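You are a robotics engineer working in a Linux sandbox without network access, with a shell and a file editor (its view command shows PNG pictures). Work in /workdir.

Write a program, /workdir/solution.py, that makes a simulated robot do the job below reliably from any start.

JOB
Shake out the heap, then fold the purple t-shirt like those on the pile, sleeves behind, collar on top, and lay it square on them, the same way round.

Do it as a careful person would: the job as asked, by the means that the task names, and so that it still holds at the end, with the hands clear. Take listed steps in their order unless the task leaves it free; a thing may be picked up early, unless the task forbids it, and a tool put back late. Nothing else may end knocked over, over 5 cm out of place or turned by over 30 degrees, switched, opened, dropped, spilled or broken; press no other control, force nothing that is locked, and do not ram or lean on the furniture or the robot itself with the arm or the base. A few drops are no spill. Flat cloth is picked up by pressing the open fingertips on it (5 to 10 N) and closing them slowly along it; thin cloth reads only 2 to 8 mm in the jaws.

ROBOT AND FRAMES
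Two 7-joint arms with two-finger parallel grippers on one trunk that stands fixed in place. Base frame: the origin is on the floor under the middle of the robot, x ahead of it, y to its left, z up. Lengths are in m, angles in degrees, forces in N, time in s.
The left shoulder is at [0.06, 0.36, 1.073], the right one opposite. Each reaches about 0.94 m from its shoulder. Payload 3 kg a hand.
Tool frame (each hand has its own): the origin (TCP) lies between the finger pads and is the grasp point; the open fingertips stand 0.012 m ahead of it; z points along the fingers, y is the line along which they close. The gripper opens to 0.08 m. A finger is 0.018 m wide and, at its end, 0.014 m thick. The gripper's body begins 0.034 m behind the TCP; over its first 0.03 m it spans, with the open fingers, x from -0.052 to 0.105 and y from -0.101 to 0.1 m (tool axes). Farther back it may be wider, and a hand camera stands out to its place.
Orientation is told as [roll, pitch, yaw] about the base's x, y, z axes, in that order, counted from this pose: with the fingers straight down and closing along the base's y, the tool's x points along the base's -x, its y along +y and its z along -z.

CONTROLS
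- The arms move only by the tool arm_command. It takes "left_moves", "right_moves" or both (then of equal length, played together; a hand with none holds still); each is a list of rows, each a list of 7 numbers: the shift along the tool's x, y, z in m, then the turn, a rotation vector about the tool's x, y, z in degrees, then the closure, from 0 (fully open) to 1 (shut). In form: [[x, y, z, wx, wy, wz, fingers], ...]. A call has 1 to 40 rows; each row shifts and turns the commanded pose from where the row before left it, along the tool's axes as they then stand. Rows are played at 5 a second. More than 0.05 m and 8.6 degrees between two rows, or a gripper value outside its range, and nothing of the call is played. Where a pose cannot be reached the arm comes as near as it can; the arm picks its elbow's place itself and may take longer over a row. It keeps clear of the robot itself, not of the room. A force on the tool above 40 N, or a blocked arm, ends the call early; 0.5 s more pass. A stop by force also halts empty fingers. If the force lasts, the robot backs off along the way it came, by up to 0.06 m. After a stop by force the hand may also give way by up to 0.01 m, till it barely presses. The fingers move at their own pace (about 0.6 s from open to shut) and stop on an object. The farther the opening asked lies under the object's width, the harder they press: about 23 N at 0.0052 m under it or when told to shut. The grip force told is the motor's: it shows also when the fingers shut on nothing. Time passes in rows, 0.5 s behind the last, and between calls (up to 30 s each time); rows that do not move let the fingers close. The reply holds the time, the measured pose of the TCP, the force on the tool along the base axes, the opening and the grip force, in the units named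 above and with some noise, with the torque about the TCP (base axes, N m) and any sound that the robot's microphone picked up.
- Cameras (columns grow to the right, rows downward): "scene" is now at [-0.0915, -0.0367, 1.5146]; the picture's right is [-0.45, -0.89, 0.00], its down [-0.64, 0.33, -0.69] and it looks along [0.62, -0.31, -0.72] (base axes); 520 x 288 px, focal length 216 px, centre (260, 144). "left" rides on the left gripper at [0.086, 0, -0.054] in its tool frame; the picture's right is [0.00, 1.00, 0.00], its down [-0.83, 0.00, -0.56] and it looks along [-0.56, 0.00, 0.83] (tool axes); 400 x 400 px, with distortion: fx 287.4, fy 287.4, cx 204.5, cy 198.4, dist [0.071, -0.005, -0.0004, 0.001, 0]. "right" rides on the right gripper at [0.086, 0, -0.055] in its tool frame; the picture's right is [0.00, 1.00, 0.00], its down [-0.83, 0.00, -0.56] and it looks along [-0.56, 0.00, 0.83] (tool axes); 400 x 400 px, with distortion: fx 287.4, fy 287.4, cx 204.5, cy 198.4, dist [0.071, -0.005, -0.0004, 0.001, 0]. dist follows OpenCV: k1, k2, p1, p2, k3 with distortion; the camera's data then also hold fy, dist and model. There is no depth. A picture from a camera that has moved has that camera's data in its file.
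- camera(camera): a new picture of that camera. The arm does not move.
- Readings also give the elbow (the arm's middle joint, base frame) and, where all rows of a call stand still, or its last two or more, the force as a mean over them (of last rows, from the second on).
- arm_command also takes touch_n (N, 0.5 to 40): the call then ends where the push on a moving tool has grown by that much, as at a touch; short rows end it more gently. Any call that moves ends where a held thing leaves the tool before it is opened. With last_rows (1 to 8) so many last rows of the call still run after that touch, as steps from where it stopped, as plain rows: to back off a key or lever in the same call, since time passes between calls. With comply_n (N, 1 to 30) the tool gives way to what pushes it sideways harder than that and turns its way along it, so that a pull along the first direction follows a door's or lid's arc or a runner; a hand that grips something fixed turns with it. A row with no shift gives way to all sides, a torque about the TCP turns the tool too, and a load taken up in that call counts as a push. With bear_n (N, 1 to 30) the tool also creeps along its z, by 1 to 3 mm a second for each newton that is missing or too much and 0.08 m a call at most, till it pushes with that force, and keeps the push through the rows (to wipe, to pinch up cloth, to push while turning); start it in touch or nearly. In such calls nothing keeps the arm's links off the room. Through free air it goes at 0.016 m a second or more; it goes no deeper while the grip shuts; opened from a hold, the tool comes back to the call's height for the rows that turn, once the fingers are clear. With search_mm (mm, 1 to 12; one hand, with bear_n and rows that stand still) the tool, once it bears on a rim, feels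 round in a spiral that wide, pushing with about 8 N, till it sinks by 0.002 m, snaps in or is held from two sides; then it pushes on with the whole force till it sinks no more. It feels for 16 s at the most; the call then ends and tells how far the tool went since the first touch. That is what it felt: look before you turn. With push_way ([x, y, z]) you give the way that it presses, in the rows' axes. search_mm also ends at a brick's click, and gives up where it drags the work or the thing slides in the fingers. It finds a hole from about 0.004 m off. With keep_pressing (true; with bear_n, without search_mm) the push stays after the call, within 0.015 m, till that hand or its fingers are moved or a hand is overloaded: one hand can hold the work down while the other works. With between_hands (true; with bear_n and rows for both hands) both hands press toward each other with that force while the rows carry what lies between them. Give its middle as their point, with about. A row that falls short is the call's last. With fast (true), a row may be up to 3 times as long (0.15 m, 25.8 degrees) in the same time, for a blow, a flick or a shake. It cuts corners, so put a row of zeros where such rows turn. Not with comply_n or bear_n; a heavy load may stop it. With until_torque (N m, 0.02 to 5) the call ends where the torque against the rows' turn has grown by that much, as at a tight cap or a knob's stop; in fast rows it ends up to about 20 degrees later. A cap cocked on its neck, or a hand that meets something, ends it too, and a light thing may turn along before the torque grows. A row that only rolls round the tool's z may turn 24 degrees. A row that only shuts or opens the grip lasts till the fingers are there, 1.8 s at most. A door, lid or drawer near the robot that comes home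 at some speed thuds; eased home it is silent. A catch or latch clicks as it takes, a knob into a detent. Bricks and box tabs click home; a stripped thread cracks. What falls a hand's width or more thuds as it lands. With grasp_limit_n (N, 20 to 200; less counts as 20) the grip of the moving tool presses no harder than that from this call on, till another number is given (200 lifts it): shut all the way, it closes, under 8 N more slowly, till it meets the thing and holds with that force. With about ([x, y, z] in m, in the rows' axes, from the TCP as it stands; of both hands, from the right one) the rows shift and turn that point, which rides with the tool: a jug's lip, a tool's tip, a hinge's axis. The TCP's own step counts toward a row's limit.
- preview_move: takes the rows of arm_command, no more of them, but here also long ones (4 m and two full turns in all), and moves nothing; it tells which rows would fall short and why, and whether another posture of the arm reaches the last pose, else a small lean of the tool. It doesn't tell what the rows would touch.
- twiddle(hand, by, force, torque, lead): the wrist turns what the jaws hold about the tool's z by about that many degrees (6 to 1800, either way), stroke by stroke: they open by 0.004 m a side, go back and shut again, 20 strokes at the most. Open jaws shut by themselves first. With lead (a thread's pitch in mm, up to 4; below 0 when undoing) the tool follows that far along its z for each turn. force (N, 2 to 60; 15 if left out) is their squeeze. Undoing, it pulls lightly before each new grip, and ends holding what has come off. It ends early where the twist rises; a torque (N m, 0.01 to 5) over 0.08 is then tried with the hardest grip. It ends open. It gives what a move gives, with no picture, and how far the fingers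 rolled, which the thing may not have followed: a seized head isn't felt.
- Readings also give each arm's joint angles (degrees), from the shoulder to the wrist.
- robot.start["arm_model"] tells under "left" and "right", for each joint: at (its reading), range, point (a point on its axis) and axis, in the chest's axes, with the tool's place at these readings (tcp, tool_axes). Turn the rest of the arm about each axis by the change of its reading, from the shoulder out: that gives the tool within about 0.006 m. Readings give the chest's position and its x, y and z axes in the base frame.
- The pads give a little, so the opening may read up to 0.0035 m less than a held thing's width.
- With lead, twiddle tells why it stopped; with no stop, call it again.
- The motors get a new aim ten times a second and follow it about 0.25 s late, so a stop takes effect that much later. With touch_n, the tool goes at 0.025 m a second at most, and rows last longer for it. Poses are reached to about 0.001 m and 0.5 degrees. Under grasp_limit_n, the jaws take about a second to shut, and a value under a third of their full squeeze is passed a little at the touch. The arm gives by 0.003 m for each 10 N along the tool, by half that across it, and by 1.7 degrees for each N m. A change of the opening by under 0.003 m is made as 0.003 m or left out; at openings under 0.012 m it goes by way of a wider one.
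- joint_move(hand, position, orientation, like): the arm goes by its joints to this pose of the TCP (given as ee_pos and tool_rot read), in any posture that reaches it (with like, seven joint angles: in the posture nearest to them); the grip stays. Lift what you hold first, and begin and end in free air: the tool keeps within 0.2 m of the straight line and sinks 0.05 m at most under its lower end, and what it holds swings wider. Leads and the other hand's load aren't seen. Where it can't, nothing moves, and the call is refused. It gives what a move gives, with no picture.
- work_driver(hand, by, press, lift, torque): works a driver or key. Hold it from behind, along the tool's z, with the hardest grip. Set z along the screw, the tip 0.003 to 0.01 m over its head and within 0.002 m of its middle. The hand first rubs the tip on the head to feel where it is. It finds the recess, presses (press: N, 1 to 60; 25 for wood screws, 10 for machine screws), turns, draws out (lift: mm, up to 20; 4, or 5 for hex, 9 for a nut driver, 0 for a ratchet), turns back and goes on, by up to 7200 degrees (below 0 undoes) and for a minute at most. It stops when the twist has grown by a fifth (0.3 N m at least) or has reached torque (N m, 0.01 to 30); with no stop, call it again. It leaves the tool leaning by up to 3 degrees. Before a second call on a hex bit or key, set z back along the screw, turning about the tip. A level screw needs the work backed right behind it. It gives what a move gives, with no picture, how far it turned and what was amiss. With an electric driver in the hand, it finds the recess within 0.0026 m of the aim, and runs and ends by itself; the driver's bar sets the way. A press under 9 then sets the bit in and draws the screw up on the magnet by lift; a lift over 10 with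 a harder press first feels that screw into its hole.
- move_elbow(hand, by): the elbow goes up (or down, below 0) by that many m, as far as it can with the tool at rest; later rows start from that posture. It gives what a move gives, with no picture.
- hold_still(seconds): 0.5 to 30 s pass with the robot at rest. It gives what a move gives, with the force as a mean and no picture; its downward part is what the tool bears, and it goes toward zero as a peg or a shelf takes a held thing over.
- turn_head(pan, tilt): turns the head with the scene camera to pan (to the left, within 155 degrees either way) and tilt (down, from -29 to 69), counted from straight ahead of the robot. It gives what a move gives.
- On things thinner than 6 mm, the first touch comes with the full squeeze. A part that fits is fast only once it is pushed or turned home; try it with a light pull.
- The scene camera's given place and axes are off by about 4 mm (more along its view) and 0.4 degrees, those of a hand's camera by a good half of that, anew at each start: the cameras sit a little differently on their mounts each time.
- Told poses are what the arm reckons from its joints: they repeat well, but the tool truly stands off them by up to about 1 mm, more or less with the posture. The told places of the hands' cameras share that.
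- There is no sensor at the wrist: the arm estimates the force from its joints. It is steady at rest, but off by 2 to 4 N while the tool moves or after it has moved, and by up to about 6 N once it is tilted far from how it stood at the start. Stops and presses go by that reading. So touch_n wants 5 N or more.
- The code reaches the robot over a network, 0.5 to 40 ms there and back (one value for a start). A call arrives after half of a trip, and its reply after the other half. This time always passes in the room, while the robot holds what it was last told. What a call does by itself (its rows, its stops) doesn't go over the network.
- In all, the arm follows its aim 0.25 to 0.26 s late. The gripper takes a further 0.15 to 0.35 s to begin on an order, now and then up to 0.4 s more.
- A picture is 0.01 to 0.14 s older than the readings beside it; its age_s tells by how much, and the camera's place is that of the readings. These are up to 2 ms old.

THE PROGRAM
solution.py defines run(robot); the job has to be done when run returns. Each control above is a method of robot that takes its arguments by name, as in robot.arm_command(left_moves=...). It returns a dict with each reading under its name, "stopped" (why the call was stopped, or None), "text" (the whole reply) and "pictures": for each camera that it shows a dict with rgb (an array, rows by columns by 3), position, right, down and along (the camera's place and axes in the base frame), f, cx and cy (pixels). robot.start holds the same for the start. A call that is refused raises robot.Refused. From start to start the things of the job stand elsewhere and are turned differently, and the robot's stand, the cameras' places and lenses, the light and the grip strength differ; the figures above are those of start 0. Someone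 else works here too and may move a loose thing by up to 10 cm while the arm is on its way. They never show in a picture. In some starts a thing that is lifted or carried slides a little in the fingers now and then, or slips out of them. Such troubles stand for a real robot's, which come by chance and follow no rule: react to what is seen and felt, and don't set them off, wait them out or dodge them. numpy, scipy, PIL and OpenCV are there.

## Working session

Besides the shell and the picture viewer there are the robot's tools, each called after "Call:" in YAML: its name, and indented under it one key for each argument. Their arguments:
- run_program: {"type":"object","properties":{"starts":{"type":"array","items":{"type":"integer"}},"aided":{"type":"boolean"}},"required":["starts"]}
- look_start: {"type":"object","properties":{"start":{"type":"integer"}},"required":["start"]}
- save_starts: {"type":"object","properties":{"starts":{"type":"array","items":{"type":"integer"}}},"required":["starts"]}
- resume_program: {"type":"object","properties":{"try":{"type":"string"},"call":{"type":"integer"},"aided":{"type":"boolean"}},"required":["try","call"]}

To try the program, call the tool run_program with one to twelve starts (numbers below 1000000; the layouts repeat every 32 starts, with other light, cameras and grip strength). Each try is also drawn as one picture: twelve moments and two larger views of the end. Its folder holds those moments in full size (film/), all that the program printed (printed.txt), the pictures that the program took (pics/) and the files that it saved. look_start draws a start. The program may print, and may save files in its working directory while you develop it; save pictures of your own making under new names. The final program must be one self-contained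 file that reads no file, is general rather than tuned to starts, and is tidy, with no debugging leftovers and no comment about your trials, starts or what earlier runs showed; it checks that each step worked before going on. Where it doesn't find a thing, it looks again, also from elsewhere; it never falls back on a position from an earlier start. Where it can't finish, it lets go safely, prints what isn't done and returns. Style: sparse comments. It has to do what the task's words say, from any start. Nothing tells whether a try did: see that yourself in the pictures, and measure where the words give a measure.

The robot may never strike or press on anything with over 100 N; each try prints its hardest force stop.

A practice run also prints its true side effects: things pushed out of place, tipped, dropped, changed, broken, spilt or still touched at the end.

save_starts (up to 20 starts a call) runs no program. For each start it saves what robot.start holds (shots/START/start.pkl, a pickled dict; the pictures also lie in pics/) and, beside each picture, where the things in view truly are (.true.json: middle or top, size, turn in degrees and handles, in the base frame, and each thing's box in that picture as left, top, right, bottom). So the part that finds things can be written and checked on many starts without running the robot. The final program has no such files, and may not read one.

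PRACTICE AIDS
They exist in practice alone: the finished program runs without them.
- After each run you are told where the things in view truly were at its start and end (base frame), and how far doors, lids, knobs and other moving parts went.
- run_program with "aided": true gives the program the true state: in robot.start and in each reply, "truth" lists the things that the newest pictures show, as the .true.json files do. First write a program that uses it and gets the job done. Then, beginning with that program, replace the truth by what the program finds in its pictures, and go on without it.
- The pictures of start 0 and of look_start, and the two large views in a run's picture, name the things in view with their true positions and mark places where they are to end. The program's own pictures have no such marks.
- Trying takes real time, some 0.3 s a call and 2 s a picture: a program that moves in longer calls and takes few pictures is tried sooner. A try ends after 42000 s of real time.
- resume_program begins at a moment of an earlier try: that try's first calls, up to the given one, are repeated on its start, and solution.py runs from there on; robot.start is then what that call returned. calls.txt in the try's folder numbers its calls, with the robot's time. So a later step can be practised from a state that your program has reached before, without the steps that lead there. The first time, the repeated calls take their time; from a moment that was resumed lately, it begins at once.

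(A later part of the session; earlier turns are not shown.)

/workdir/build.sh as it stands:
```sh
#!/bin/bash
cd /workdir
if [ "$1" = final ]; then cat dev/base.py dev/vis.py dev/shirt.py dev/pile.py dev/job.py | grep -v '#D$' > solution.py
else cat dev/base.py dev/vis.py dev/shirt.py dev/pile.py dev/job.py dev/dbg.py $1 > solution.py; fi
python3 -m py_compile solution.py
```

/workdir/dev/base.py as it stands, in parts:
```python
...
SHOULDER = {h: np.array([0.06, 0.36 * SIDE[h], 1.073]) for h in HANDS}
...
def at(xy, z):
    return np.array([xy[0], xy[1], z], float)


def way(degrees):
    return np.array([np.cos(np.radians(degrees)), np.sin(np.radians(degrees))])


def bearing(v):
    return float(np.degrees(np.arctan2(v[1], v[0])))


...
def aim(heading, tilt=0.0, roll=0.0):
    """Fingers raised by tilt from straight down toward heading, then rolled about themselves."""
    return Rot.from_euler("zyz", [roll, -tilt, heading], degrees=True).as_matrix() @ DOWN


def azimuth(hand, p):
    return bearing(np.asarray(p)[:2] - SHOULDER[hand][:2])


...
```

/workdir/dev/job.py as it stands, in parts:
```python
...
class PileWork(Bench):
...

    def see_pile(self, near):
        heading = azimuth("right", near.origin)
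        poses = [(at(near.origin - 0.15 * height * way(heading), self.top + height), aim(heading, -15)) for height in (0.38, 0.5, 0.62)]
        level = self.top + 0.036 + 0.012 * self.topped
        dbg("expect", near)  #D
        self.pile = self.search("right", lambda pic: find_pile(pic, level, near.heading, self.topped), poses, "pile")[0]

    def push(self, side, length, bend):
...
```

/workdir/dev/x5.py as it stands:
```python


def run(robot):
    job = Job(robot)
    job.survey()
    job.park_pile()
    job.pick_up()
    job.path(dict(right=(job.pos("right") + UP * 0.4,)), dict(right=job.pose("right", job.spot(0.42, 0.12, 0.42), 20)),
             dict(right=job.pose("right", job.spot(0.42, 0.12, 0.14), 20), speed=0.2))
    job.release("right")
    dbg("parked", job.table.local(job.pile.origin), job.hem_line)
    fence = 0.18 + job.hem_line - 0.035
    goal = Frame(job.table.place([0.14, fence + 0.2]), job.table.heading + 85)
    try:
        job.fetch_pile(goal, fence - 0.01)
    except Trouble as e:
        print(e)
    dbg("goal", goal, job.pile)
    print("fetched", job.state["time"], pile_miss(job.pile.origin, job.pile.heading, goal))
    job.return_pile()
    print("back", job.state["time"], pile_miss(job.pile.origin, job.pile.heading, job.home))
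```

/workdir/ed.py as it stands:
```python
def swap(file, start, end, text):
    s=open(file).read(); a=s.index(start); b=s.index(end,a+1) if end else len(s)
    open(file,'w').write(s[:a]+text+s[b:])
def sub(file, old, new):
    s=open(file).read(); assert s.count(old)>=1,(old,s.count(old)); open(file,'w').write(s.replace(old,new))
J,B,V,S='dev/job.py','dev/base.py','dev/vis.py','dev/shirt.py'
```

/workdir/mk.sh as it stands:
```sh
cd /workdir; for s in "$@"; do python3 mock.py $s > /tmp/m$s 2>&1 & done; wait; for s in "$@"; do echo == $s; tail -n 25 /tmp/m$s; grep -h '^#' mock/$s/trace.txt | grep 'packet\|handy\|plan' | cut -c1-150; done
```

```bash
cd /workdir && python3 - <<'EOF'
from ed import *
swap(J,"    def see_pile","        level = self.top",'''    def see_pile(self, near):
        heading, distance = azimuth("right", near.origin), np.linalg.norm(near.origin - SHOULDER["right"][:2])
        poses = []
        for height in (0.38, 0.5, 0.62):
            back = max(0.15 * height, distance - 0.85 + 0.45 * height)
            poses.append((at(near.origin - back * way(heading), self.top + height), aim(heading, bearing([height, back + 0.07]) - 34)))
''')
EOF
sed -i 's/job.spot(0.42, 0.12,/job.spot(0.42, 0.085 + job.hem_line,/g' dev/x5.py; ./build.sh dev/x5.py && bash mk.sh 1 2
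```

```text
== 1
fetched 111.8 0.0018827852371390273
back 138.9 0.00028416577565548224
end 138.90000000000052 Frame([0.7378,-0.5721],4.0) ((0.737, -0.573), 4) [0.0864,-0.7456] [0.3253,-0.4638]
# plan 0.0574 [[0,0.0412,19.66],[90,0.04,-20.61]]
# plan 0.0387 [[90,0.0399,-19.61]]
# plan 0.0019 []
# plan 0.4984 [[180,0.1149,-188.1],[270,0.2967,-207.4]]
# plan 0.3792 [[270,0.2963,-207.4]]
# plan 0.0411 [[270,0.0304,-211.2]]
# plan 0.0003 []
== 2
17 ['right REACH 0.71', 'right REACH 0.72', 'right REACH 0.73']
18 ['right REACH 0.72', 'right REACH 0.73']
34 ['right REACH 0.72', 'right REACH 0.73', 'right REACH 0.74']
fetched 123.2 0.0017999620659345634
back 148.7 0.000741687156147002
end 148.69999999999996 Frame([0.786,-0.5037],9.9) ((0.786, -0.505), 10) [0.0309,-0.6365] [0.3547,-0.4063]
# plan 0.05 [[0,0.048,-7.502],[90,0.0138,24.23]]
# plan 0.0145 [[90,0.0138,31.11]]
# plan 0.0018 []
# plan 0.4398 [[180,0.0887,-193.4],[270,0.2604,-239.6]]
# plan 0.3459 [[270,0.2604,-239.2]]
# plan 0.0421 [[270,0.03,-245.1]]
# plan 0.0007 []
```

Call:
run_program:
  starts: [14,27,29,11,9,2]
  aided: true

```text
start 14: the program ran to its end; ended at 118 s after 53 calls; force stops 0; side effects: none; picture: runs/024_start14/film.png
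truly, at the start (base frame, m): purple t-shirt middle [0.7, -0.162, 0.792], its own corners (two of the hem, then the upper outer ends) [[0.606, -0.269, 0.753], [0.684, -0.155, 0.752], [0.736, -0.272, 0.754], [0.601, -0.195, 0.752]], the middle of its top edge [0.764, -0.038, 0.76], 13% lying open; folded yellow t-shirt middle [0.786, -0.505, 0.781], turned -80.0 degrees; folded teal t-shirt middle [0.792, -0.508, 0.76], turned -82.0 degrees
truly, at the end (base frame, m): purple t-shirt middle [0.883, 0.06, 0.802], its own corners (two of the hem, then the upper outer ends) [[0.878, 0.042, 0.753], [0.873, 0.058, 0.807], [0.951, 0.032, 0.752], [0.891, 0.171, 0.752]], the middle of its top edge [0.864, 0.18, 0.776], 11% lying open; folded yellow t-shirt middle [0.781, -0.506, 0.781], turned -79.0 degrees; folded teal t-shirt middle [0.789, -0.498, 0.76], turned -80.0 degrees; paperback book middle [0.566, 0.537, 0.743], turned -77.0 degrees; paperback book middle [0.569, 0.534, 0.732], turned -81.0 degrees
fetched 89.7 0.005208403134555388
back 118.0 0.004761526978180537

start 27: the program ran to its end; ended at 149 s after 64 calls; force stops 1, the hardest at 44 N; side effects: club tee on the floor; picture: runs/024_start27/film.png
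truly, at the start (base frame, m): purple t-shirt middle [0.712, -0.154, 0.795], its own corners (two of the hem, then the upper outer ends) [[0.726, -0.296, 0.755], [0.695, -0.161, 0.755], [0.817, -0.202, 0.756], [0.668, -0.249, 0.754]], the middle of its top edge [0.664, -0.023, 0.762], 13% lying open; paperback book middle [0.578, 0.542, 0.745], turned -78.0 degrees; paperback book middle [0.581, 0.54, 0.734], turned -82.0 degrees; top C key middle [0.719, 0.635, 0.764], turned to -0.0 degrees (shut 0.0, open 5.0); high A sharp key middle [0.752, 0.618, 0.769], turned to -0.0 degrees (shut 0.0, open 5.0); high B key middle [0.738, 0.641, 0.764], turned to -0.0 degrees (shut 0.0, open 5.0); high G sharp key middle [0.773, 0.62, 0.769], turned to -0.0 degrees (shut 0.0, open 5.0); high A key middle [0.759, 0.648, 0.764], turned to -0.0 degrees (shut 0.0, open 5.0); high F sharp key middle [0.794, 0.622, 0.769], turned to -0.0 degrees (shut 0.0, open 5.0); high G key middle [0.78, 0.651, 0.764], turned to -0.0 degrees (shut 0.0, open 5.0); AA battery middle [0.879, 0.493, 0.759], turned -174.0 degrees; high F key middle [0.803, 0.648, 0.764], turned to -0.0 degrees (shut 0.0, open 5.0)
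truly, at the end (base frame, m): purple t-shirt middle [0.405, -0.183, 0.048], its own corners (two of the hem, then the upper outer ends) [[0.419, -0.241, 0.012], [0.365, -0.202, 0.01], [0.328, -0.283, 0.021], [0.436, -0.291, 0.027]], the middle of its top edge [0.399, -0.296, 0.027], 13% lying open; folded yellow t-shirt middle [0.79, -0.554, 0.783], turned -84.0 degrees; folded teal t-shirt middle [0.798, -0.549, 0.763], turned -83.0 degrees; paperback book middle [0.578, 0.542, 0.745], turned -78.0 degrees; paperback book middle [0.581, 0.54, 0.734], turned -82.0 degrees
truly, parts that move: top C key turns from 0 (shut) to 5 (open) degrees: -0 at the start, -0 to -0 on the way, -0 at the end; high A sharp key turns from 0 (shut) to 5 (open) degrees: -0 at the start, -0 to -0 on the way, -0 at the end; high B key turns from 0 (shut) to 5 (open) degrees: -0 at the start, -0 to -0 on the way, -0 at the end; high G sharp key turns from 0 (shut) to 5 (open) degrees: -0 at the start, -0 to -0 on the way, -0 at the end; high A key turns from 0 (shut) to 5 (open) degrees: -0 at the start, -0 to -0 on the way, -0 at the end; high F sharp key turns from 0 (shut) to 5 (open) degrees: -0 at the start, -0 to -0 on the way, -0 at the end; high G key turns from 0 (shut) to 5 (open) degrees: -0 at the start, -0 to -0 on the way, -0 at the end; high F key turns from 0 (shut) to 5 (open) degrees: -0 at the start, -0 to -0 on the way, -0 at the end
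fetched 103.4 0.009257143263492239
back 148.5 0.006398654669657558

start 29: the program ran to its end; ended at 144 s after 65 calls; force stops 1, the hardest at 40 N; side effects: none; picture: runs/024_start29/film.png
truly, at the start (base frame, m): purple t-shirt middle [0.631, -0.346, 0.786], its own corners (two of the hem, then the upper outer ends) [[0.581, -0.45, 0.744], [0.625, -0.403, 0.744], [0.751, -0.398, 0.753], [0.663, -0.416, 0.744]], the middle of its top edge [0.684, -0.291, 0.766], 13% lying open
truly, at the end (base frame, m): purple t-shirt middle [0.867, -0.081, 0.794], its own corners (two of the hem, then the upper outer ends) [[0.939, -0.123, 0.756], [0.922, -0.073, 0.744], [0.942, -0.08, 0.752], [0.935, -0.114, 0.769]], the middle of its top edge [0.892, -0.028, 0.779], 12% lying open; folded yellow t-shirt middle [0.637, -0.745, 0.772], turned -78.0 degrees; folded teal t-shirt middle [0.642, -0.749, 0.752], turned -78.0 degrees; paperback book middle [0.675, 0.367, 0.735], turned -91.0 degrees; paperback book middle [0.677, 0.363, 0.724], turned -95.0 degrees
fetched 97.1 0.003818587945370473
back 144.3 0.006802355847104896

start 11: the program ran to its end; ended at 131 s after 58 calls; force stops 1, the hardest at 44 N; side effects: none; picture: runs/024_start11/film.png
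truly, at the start (base frame, m): purple t-shirt middle [0.687, -0.242, 0.789], its own corners (two of the hem, then the upper outer ends) [[0.793, -0.194, 0.748], [0.729, -0.202, 0.748], [0.629, -0.124, 0.757], [0.709, -0.167, 0.747]], the middle of its top edge [0.611, -0.249, 0.77], 13% lying open
truly, at the end (base frame, m): purple t-shirt middle [0.886, 0.055, 0.793], its own corners (two of the hem, then the upper outer ends) [[0.965, 0.082, 0.748], [0.947, 0.085, 0.748], [0.836, 0.082, 0.747], [0.898, 0.161, 0.748]], the middle of its top edge [0.827, -0.027, 0.784], 13% lying open; folded yellow t-shirt middle [0.801, -0.663, 0.776], turned -82.0 degrees; folded teal t-shirt middle [0.808, -0.65, 0.755], turned -81.0 degrees; paperback book middle [0.625, 0.472, 0.738], turned -84.0 degrees; paperback book middle [0.627, 0.469, 0.727], turned -88.0 degrees
fetched 91.8 0.005518178426847072
back 131.3 0.01158582954490517

start 9: the program ran to its end; ended at 126 s after 56 calls; force stops 1, the hardest at 40 N; side effects: none; picture: runs/024_start9/film.png
truly, at the start (base frame, m): purple t-shirt middle [0.664, -0.279, 0.779], its own corners (two of the hem, then the upper outer ends) [[0.604, -0.15, 0.74], [0.677, -0.267, 0.74], [0.549, -0.268, 0.741], [0.674, -0.175, 0.739]], the middle of its top edge [0.752, -0.388, 0.747], 13% lying open; folded yellow t-shirt middle [0.684, -0.68, 0.768], turned -104.0 degrees; folded teal t-shirt middle [0.686, -0.688, 0.747], turned -107.0 degrees
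truly, at the end (base frame, m): purple t-shirt middle [0.827, -0.134, 0.759], its own corners (two of the hem, then the upper outer ends) [[0.789, -0.098, 0.74], [0.78, -0.237, 0.74], [0.94, -0.08, 0.739], [0.881, 0.034, 0.739]], the middle of its top edge [0.92, -0.024, 0.74], 24% lying open; folded yellow t-shirt middle [0.679, -0.675, 0.768], turned -103.0 degrees; folded teal t-shirt middle [0.69, -0.683, 0.747], turned -102.0 degrees; paperback book middle [0.654, 0.433, 0.73], turned -87.0 degrees; paperback book middle [0.656, 0.429, 0.719], turned -91.0 degrees
fetched 95.5 0.005126998653263453
back 126.5 0.010487119315944891

start 2: the program ran to its end; ended at 123 s after 54 calls; force stops 0; side effects: none; picture: runs/024_start2/film.png
truly, at the start (base frame, m): purple t-shirt middle [0.673, -0.313, 0.793], its own corners (two of the hem, then the upper outer ends) [[0.789, -0.321, 0.751], [0.729, -0.298, 0.751], [0.678, -0.182, 0.76], [0.727, -0.258, 0.751]], the middle of its top edge [0.602, -0.284, 0.773], 13% lying open; folded yellow t-shirt middle [0.682, -0.672, 0.779], turned -81.0 degrees; folded teal t-shirt middle [0.686, -0.673, 0.759], turned -84.0 degrees
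truly, at the end (base frame, m): purple t-shirt middle [0.879, -0.044, 0.798], its own corners (two of the hem, then the upper outer ends) [[0.95, 0.103, 0.749], [0.883, 0.049, 0.751], [0.848, -0.041, 0.751], [0.957, -0.025, 0.814]], the middle of its top edge [0.78, -0.094, 0.78], 13% lying open; folded yellow t-shirt middle [0.683, -0.669, 0.779], turned -81.0 degrees; folded teal t-shirt middle [0.69, -0.663, 0.759], turned -82.0 degrees; paperback book middle [0.649, 0.407, 0.742], turned -87.0 degrees; paperback book middle [0.651, 0.404, 0.731], turned -91.0 degrees
fetched 89.1 0.003137503198779733
back 123.2 0.003782428656029192
```

```bash
cd /workdir; for s in 14 27 29 11 9 2; do echo == $s; grep -E "^# (survey|plan|expect|goal)|^    P|stopped|unwind" runs/024_start$s/trace.txt | grep -v "as much as" | cut -c1-120 | sed 's/Frame//g; s/, 0.7[0-9]*\]/]/; s/^    P/ P/' | tr '\n' ' ' | sed 's/# expect/\n expect/g'; echo; done
```

```text
== 14
# survey 0.7515 ([0.4277,0.2098],6.2) ([0.778,-0.5088],10.5) 
 expect ([0.8009,-0.7578],0.0)  P y [0.811, -0.754] 1.0  P t [0.817, -0.758] 0.0 
 expect ([0.8047,-0.7822],0.0)  P y [0.811, -0.781] 1.0  P t [0.818, -0.785] 0.0 
 expect ([0.8027,-0.7845],2.2)  P y [0.811, -0.781] 1.0  P t [0.818, -0.785] 0.0 
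 expect ([0.6372,-0.5545],1.7)  P y [0.653, -0.556] 1.0  P t [0.659, -0.56] 0.0 
 expect ([0.8571,-0.3344],91.2)  P y [0.873, -0.327] 86.0  P t [0.873, -0.323] 84.0 
 expect ([0.6097,-0.3042],85.6)  P y [0.616, -0.299] 86.0  P t [0.617, -0.295] 85.0 # plan 0.0699 [[0,0.0683,67.1]] 
 expect ([0.6173,-0.2361],91.2)  P y [0.614, -0.234] 92.0  P t [0.618, -0.227] 91.0 # plan 0.0052 [] # goal ([0.6174,-0.2361],91.2) ([0.6143,-0.2388],91.9) 
 expect ([0.6143,-0.2388],91.9)  P y [0.614, -0.234] 92.0  P t [0.618, -0.227] 91.0 # plan 0.4455 [[180,0.0785,-231.8],[270,0.2725,-231.9]] 
 expect ([0.6045,-0.3168],73.7)  P y [0.612, -0.324] 78.0  P t [0.605, -0.317] 77.0 # plan 0.3508 [[270,0.2152,-278.9],[270,0.0453,-179.2]] 
 expect ([0.7666,-0.4651],18.7)  P y [0.768, -0.46] 19.0  P t [0.774, -0.453] 18.0 # plan 0.0613 [[270,0.0458,-204]] 
 expect ([0.7758,-0.5097],10.7)  P y [0.781, -0.506] 11.0  P t [0.789, -0.498] 10.0 # plan 0.0048 [] 
== 27
# survey 0.7536 ([0.4361,0.2067],7.0) ([0.7707,-0.5502],6.3) 
 expect ([0.7821,-0.7581],0.0)  P y [0.805, -0.753] 1.0  P t [0.811, -0.758] -1.0 
 expect ([0.7903,-0.78],0.0)  P y [0.808, -0.783] 1.0  P t [0.814, -0.787] 0.0 
 expect ([0.7925,-0.7793],2.5)  P y [0.808, -0.783] 1.0  P t [0.814, -0.787] 0.0 
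 expect ([0.6554,-0.554],2.5)  P y [0.677, -0.565] 2.0  P t [0.683, -0.568] 1.0 
 expect ([0.8756,-0.3333],92.0)  P y [0.948, -0.332] 88.0  P t [0.944, -0.329] 86.0 35 79.7 drag<fetch_pile 07:31:18 stopped in row 15 (right hand): the force on the tool passed its limit at 44 N (the rea 
 expect ([0.624,-0.2983],88.4) 
 expect ([0.6237,-0.296],89.1)  P y [0.64, -0.297] 89.0  P t [0.634, -0.293] 87.0 # plan 0.0663 [[0,0.0655,51.46]] 
 expect ([0.6333,-0.2359],92.5)  P y [0.639, -0.226] 94.0  P t [0.632, -0.222] 92.0 # plan 0.0093 [] # goal ([0.6315,-0.236],92.0) ([0.6318,-0.2302],94.3) 
 expect ([0.6318,-0.2302],94.3)  P y [0.639, -0.226] 94.0  P t [0.632, -0.222] 92.0 # plan 0.4895 [[180,0.1232,-207.8],[270,0.2656,-237.5]] 
 expect ([0.6161,-0.3507],69.3)  P y [0.637, -0.36] 75.0  P t [0.621, -0.352] 74.0 # plan 0.3435 [[180,0.0232,54.74],[270,0.2353,-297.9]] 
 expect ([0.6236,-0.3854],76.6)  P y [0.631, -0.39] 77.0  P t [0.614, -0.381] 76.0 # plan 0.3293 [[270,0.2333,-300]] 
 expect ([0.765,-0.5246],16.4)  P y [0.776, -0.539] 17.0  P t [0.78, -0.521] 16.0 # plan 0.0446 [[270,0.0493,-33.26],[90,0.0376,-266]] 
 expect ([0.7777,-0.5873],16.3)  P y [0.793, -0.582] 16.0  P t [0.797, -0.564] 15.0 # plan 0.0206 [[90,0.0351,-300]] 
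 expect ([0.7727,-0.5482],6.8)  P y [0.79, -0.554] 6.0  P t [0.798, -0.549] 7.0 # plan 0.0064 [] 
== 29
# survey 0.742 ([0.4629,0.0822],-6.8) ([0.6325,-0.7541],11.7) 
 expect ([0.6404,-0.885],-4.8)  P y [0.644, -0.88] -5.0  P t [0.65, -0.878] -6.0 
 expect ([0.6343,-0.8821],-4.1)  P y [0.644, -0.88] -5.0  P t [0.65, -0.878] -6.0 
 expect ([0.5074,-0.6047],-4.0)  P y [0.518, -0.605] -5.0  P t [0.524, -0.602] -6.0 26 52.3 push<fetch_pile 07:26:02 stopped in row 30 (right hand): the force on the tool passed its limit at 40 N (the rea 
 expect ([0.6577,-0.562],36.9) 29 56.9 unwind<search<see_pile 07:26:06   P y [0.626, -0.582] 23.0  P t [0.626, -0.587] 22.0 
 expect ([0.5173,-0.5217],23.8)  P y [0.527, -0.519] 23.0  P t [0.526, -0.524] 22.0 
 expect ([0.6455,-0.3651],78.2)  P y [0.649, -0.358] 77.0  P t [0.656, -0.352] 76.0 
 expect ([0.5361,-0.3624],77.3)  P y [0.544, -0.358] 77.0  P t [0.551, -0.351] 76.0 # plan 0.0523 [[0,0.052,2.873]] 
 expect ([0.5532,-0.3108],77.0)  P y [0.558, -0.31] 77.0  P t [0.564, -0.304] 77.0 # plan 0.0038 [] # goal ([0.5572,-0.3117],78.2) ([0.5551,-0.3149],78.2) 
 expect ([0.5551,-0.3149],78.2)  P y [0.558, -0.31] 77.0  P t [0.564, -0.304] 77.0 # plan 0.546 [[180,0.2589,-44.05],[270,0.2607,-208]] 
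 expect ([0.4743,-0.5598],66.2)  P y [0.48, -0.562] 66.0  P t [0.477, -0.555] 65.0 # plan 0.3314 [[270,0.2582,-203.6]] 
 expect ([0.6251,-0.7297],19.2) 58 129.1 unwind<search<see_pile 07:27:31   P y [0.623, -0.729] 18.0  P t [0.626, -0.735] 18.0 # plan 0.0386 [[270,0.0248,-184.1],[0,0.0087,-245.7]] 
 expect ([0.624,-0.7562],13.9)  P y [0.629, -0.749] 13.0  P t [0.633, -0.754] 13.0 # plan 0.0141 [[0,0.011,-260]] 
 expect ([0.6327,-0.7498],11.2)  P y [0.637, -0.745] 12.0  P t [0.642, -0.749] 12.0 # plan 0.0068 [] 
== 11
# survey 0.7466 ([0.4534,0.164],-0.5) ([0.7981,-0.6591],7.0) 
 expect ([0.805,-0.7795],-0.5)  P y [0.828, -0.779] 4.0  P t [0.829, -0.767] 3.0 
 expect ([0.8136,-0.7789],4.9)  P y [0.828, -0.779] 4.0  P t [0.829, -0.767] 3.0 22 43.5 drag<fetch_pile 07:26:07 stopped in row 19 (right hand): the force on the tool passed its limit at 44 N (the rea 
 expect ([0.5726,-0.5121],5.1)  P y [0.737, -0.666] 4.0 
 expect ([0.5725,-0.5153],4.0)  P y [0.59, -0.519] 4.0  P t [0.591, -0.507] 3.0 
 expect ([0.7807,-0.3209],84.5)  P y [0.772, -0.312] 83.0  P t [0.772, -0.308] 82.0 
 expect ([0.5746,-0.2773],83.4)  P y [0.582, -0.272] 83.0  P t [0.583, -0.267] 82.0 # plan 0.0554 [[0,0.0553,-16.54]] 
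 expect ([0.5855,-0.2235],83.1)  P y [0.589, -0.22] 83.0  P t [0.589, -0.215] 82.0 # plan 0.0055 [] # goal ([0.5901,-0.2241],84.5) ([0.584,-0.2269],83.3) 
 expect ([0.584,-0.2269],83.3)  P y [0.589, -0.22] 83.0  P t [0.589, -0.215] 82.0 # plan 0.5993 [[180,0.1604,-58.43],[270,0.3907,-170.5]] 
 expect ([0.5555,-0.384],74.5)  P y [0.559, -0.385] 74.0  P t [0.55, -0.375] 74.0 # plan 0.4687 [[0,0.0167,-66.12],[270,0.3943,-167.3]] 
 expect ([0.5582,-0.3741],73.1)  P y [0.561, -0.373] 74.0  P t [0.553, -0.364] 74.0 # plan 0.4761 [[270,0.3823,-176.6],[270,0.0103,-88.86]] 
 expect ([0.7967,-0.6486],7.8)  P y [0.797, -0.645] 7.0  P t [0.805, -0.631] 7.0 # plan 0.0193 [[270,0.0128,88.61],[0,0.0111,-248.2]] 
 expect ([0.7871,-0.6607],9.7)  P y [0.801, -0.663] 8.0  P t [0.808, -0.65] 9.0 # plan 0.0116 [] 
== 9
# survey 0.7382 ([0.464,0.1279],-3.2) ([0.6768,-0.6808],-13.5) 
 expect ([0.6565,-0.8193],-3.2)  P y [0.673, -0.814] -1.0  P t [0.679, -0.814] -4.0 
 expect ([0.668,-0.816],0.0)  P y [0.673, -0.814] -1.0  P t [0.679, -0.814] -4.0 
 expect ([0.5505,-0.5534],0.0)  P y [0.557, -0.554] -1.0  P t [0.563, -0.554] -4.0 26 54.3 push<fetch_pile 07:27:48 stopped in row 35 (right hand): the force on the tool passed its limit at 40 N (the rea 
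 expect ([0.6942,-0.5003],40.9)  P y [0.726, -0.51] 46.0  P t [0.721, -0.511] 43.0 
 expect ([0.5582,-0.4176],45.3)  P y [0.567, -0.418] 46.0  P t [0.563, -0.418] 43.0 
 expect ([0.6212,-0.3005],81.8) 38 78.5 unwind<search<see_pile 07:30:50   P y [0.632, -0.3] 82.0  P t [0.638, -0.292] 80.0 # plan 0.0655 [[0,0.0383,55.3],[90,0.0525,-33.48]] 
 expect ([0.6344,-0.2662],83.5)  P y [0.637, -0.262] 85.0  P t [0.64, -0.253] 82.0 # plan 0.049 [[90,0.0519,-34.19]] 
 expect ([0.5821,-0.2599],81.7)  P y [0.587, -0.258] 84.0  P t [0.595, -0.25] 82.0 # plan 0.0051 [] # goal ([0.5822,-0.2594],81.8) ([0.5874,-0.263],83.5) 
 expect ([0.5874,-0.263],83.5)  P y [0.587, -0.258] 84.0  P t [0.595, -0.25] 82.0 # plan 0.5747 [[180,0.1288,-188.9],[270,0.3465,-211.3]] 
 expect ([0.5491,-0.3838],59.8)  P y [0.533, -0.374] 55.0  P t [0.534, -0.371] 55.0 # plan 0.4434 [[270,0.3401,-186.8],[0,0.0235,-195]] 
 expect ([0.6533,-0.6763],-8.9)  P y [0.655, -0.674] -10.0  P t [0.667, -0.682] -10.0 # plan 0.0313 [[0,0.0286,-143.4]] 
 expect ([0.6772,-0.6792],-14.0)  P y [0.679, -0.675] -13.0  P t [0.69, -0.683] -12.0 # plan 0.0105 [] 
== 2
# survey 0.7489 ([0.4574,0.1022],-2.8) ([0.6741,-0.6742],9.3) 
 expect ([0.6839,-0.8449],-2.8)  P y [0.696, -0.841] -2.0  P t [0.702, -0.84] -4.0 
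 expect ([0.6881,-0.8434],-1.0)  P y [0.696, -0.841] -2.0  P t [0.702, -0.84] -4.0 
 expect ([0.5496,-0.5837],-1.3)  P y [0.558, -0.585] -2.0  P t [0.565, -0.584] -4.0 
 expect ([0.7736,-0.3961],82.2)  P y [0.777, -0.391] 80.0  P t [0.782, -0.384] 78.0 
 expect ([0.5614,-0.3385],80.5)  P y [0.566, -0.335] 80.0  P t [0.57, -0.329] 78.0 # plan 0.0572 [[0,0.057,1.551]] 
 expect ([0.5742,-0.2834],80.8)  P y [0.575, -0.283] 82.0  P t [0.58, -0.276] 81.0 # plan 0.0071 [[270,0.006,-73.83]] 
 expect ([0.5796,-0.2877],82.4)  P y [0.58, -0.282] 82.0  P t [0.586, -0.276] 81.0 # plan 0.0031 [] # goal ([0.579,-0.2841],82.2) ([0.5796,-0.2868],82.9) 
 expect ([0.5796,-0.2868],82.9)  P y [0.58, -0.282] 82.0  P t [0.586, -0.276] 81.0 # plan 0.5123 [[180,0.1399,-234.8],[270,0.3066,-133.4]] 
 expect ([0.5253,-0.4138],50.2)  P y [0.536, -0.43] 58.0  P t [0.532, -0.426] 56.0 # plan 0.3563 [[270,0.0967,-232.4],[270,0.1891,-139.3]] 
 expect ([0.6025,-0.501],35.7)  P y [0.605, -0.495] 36.0  P t [0.605, -0.496] 35.0 # plan 0.2344 [[270,0.1915,-143]] 
 expect ([0.6681,-0.6453],13.8)  P y [0.677, -0.646] 14.0  P t [0.683, -0.644] 13.0 # plan 0.0338 [[270,0.0251,-208.8]] 
 expect ([0.6753,-0.6739],9.3)  P y [0.683, -0.669] 9.0  P t [0.69, -0.663] 8.0 # plan 0.0038 [] 
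```

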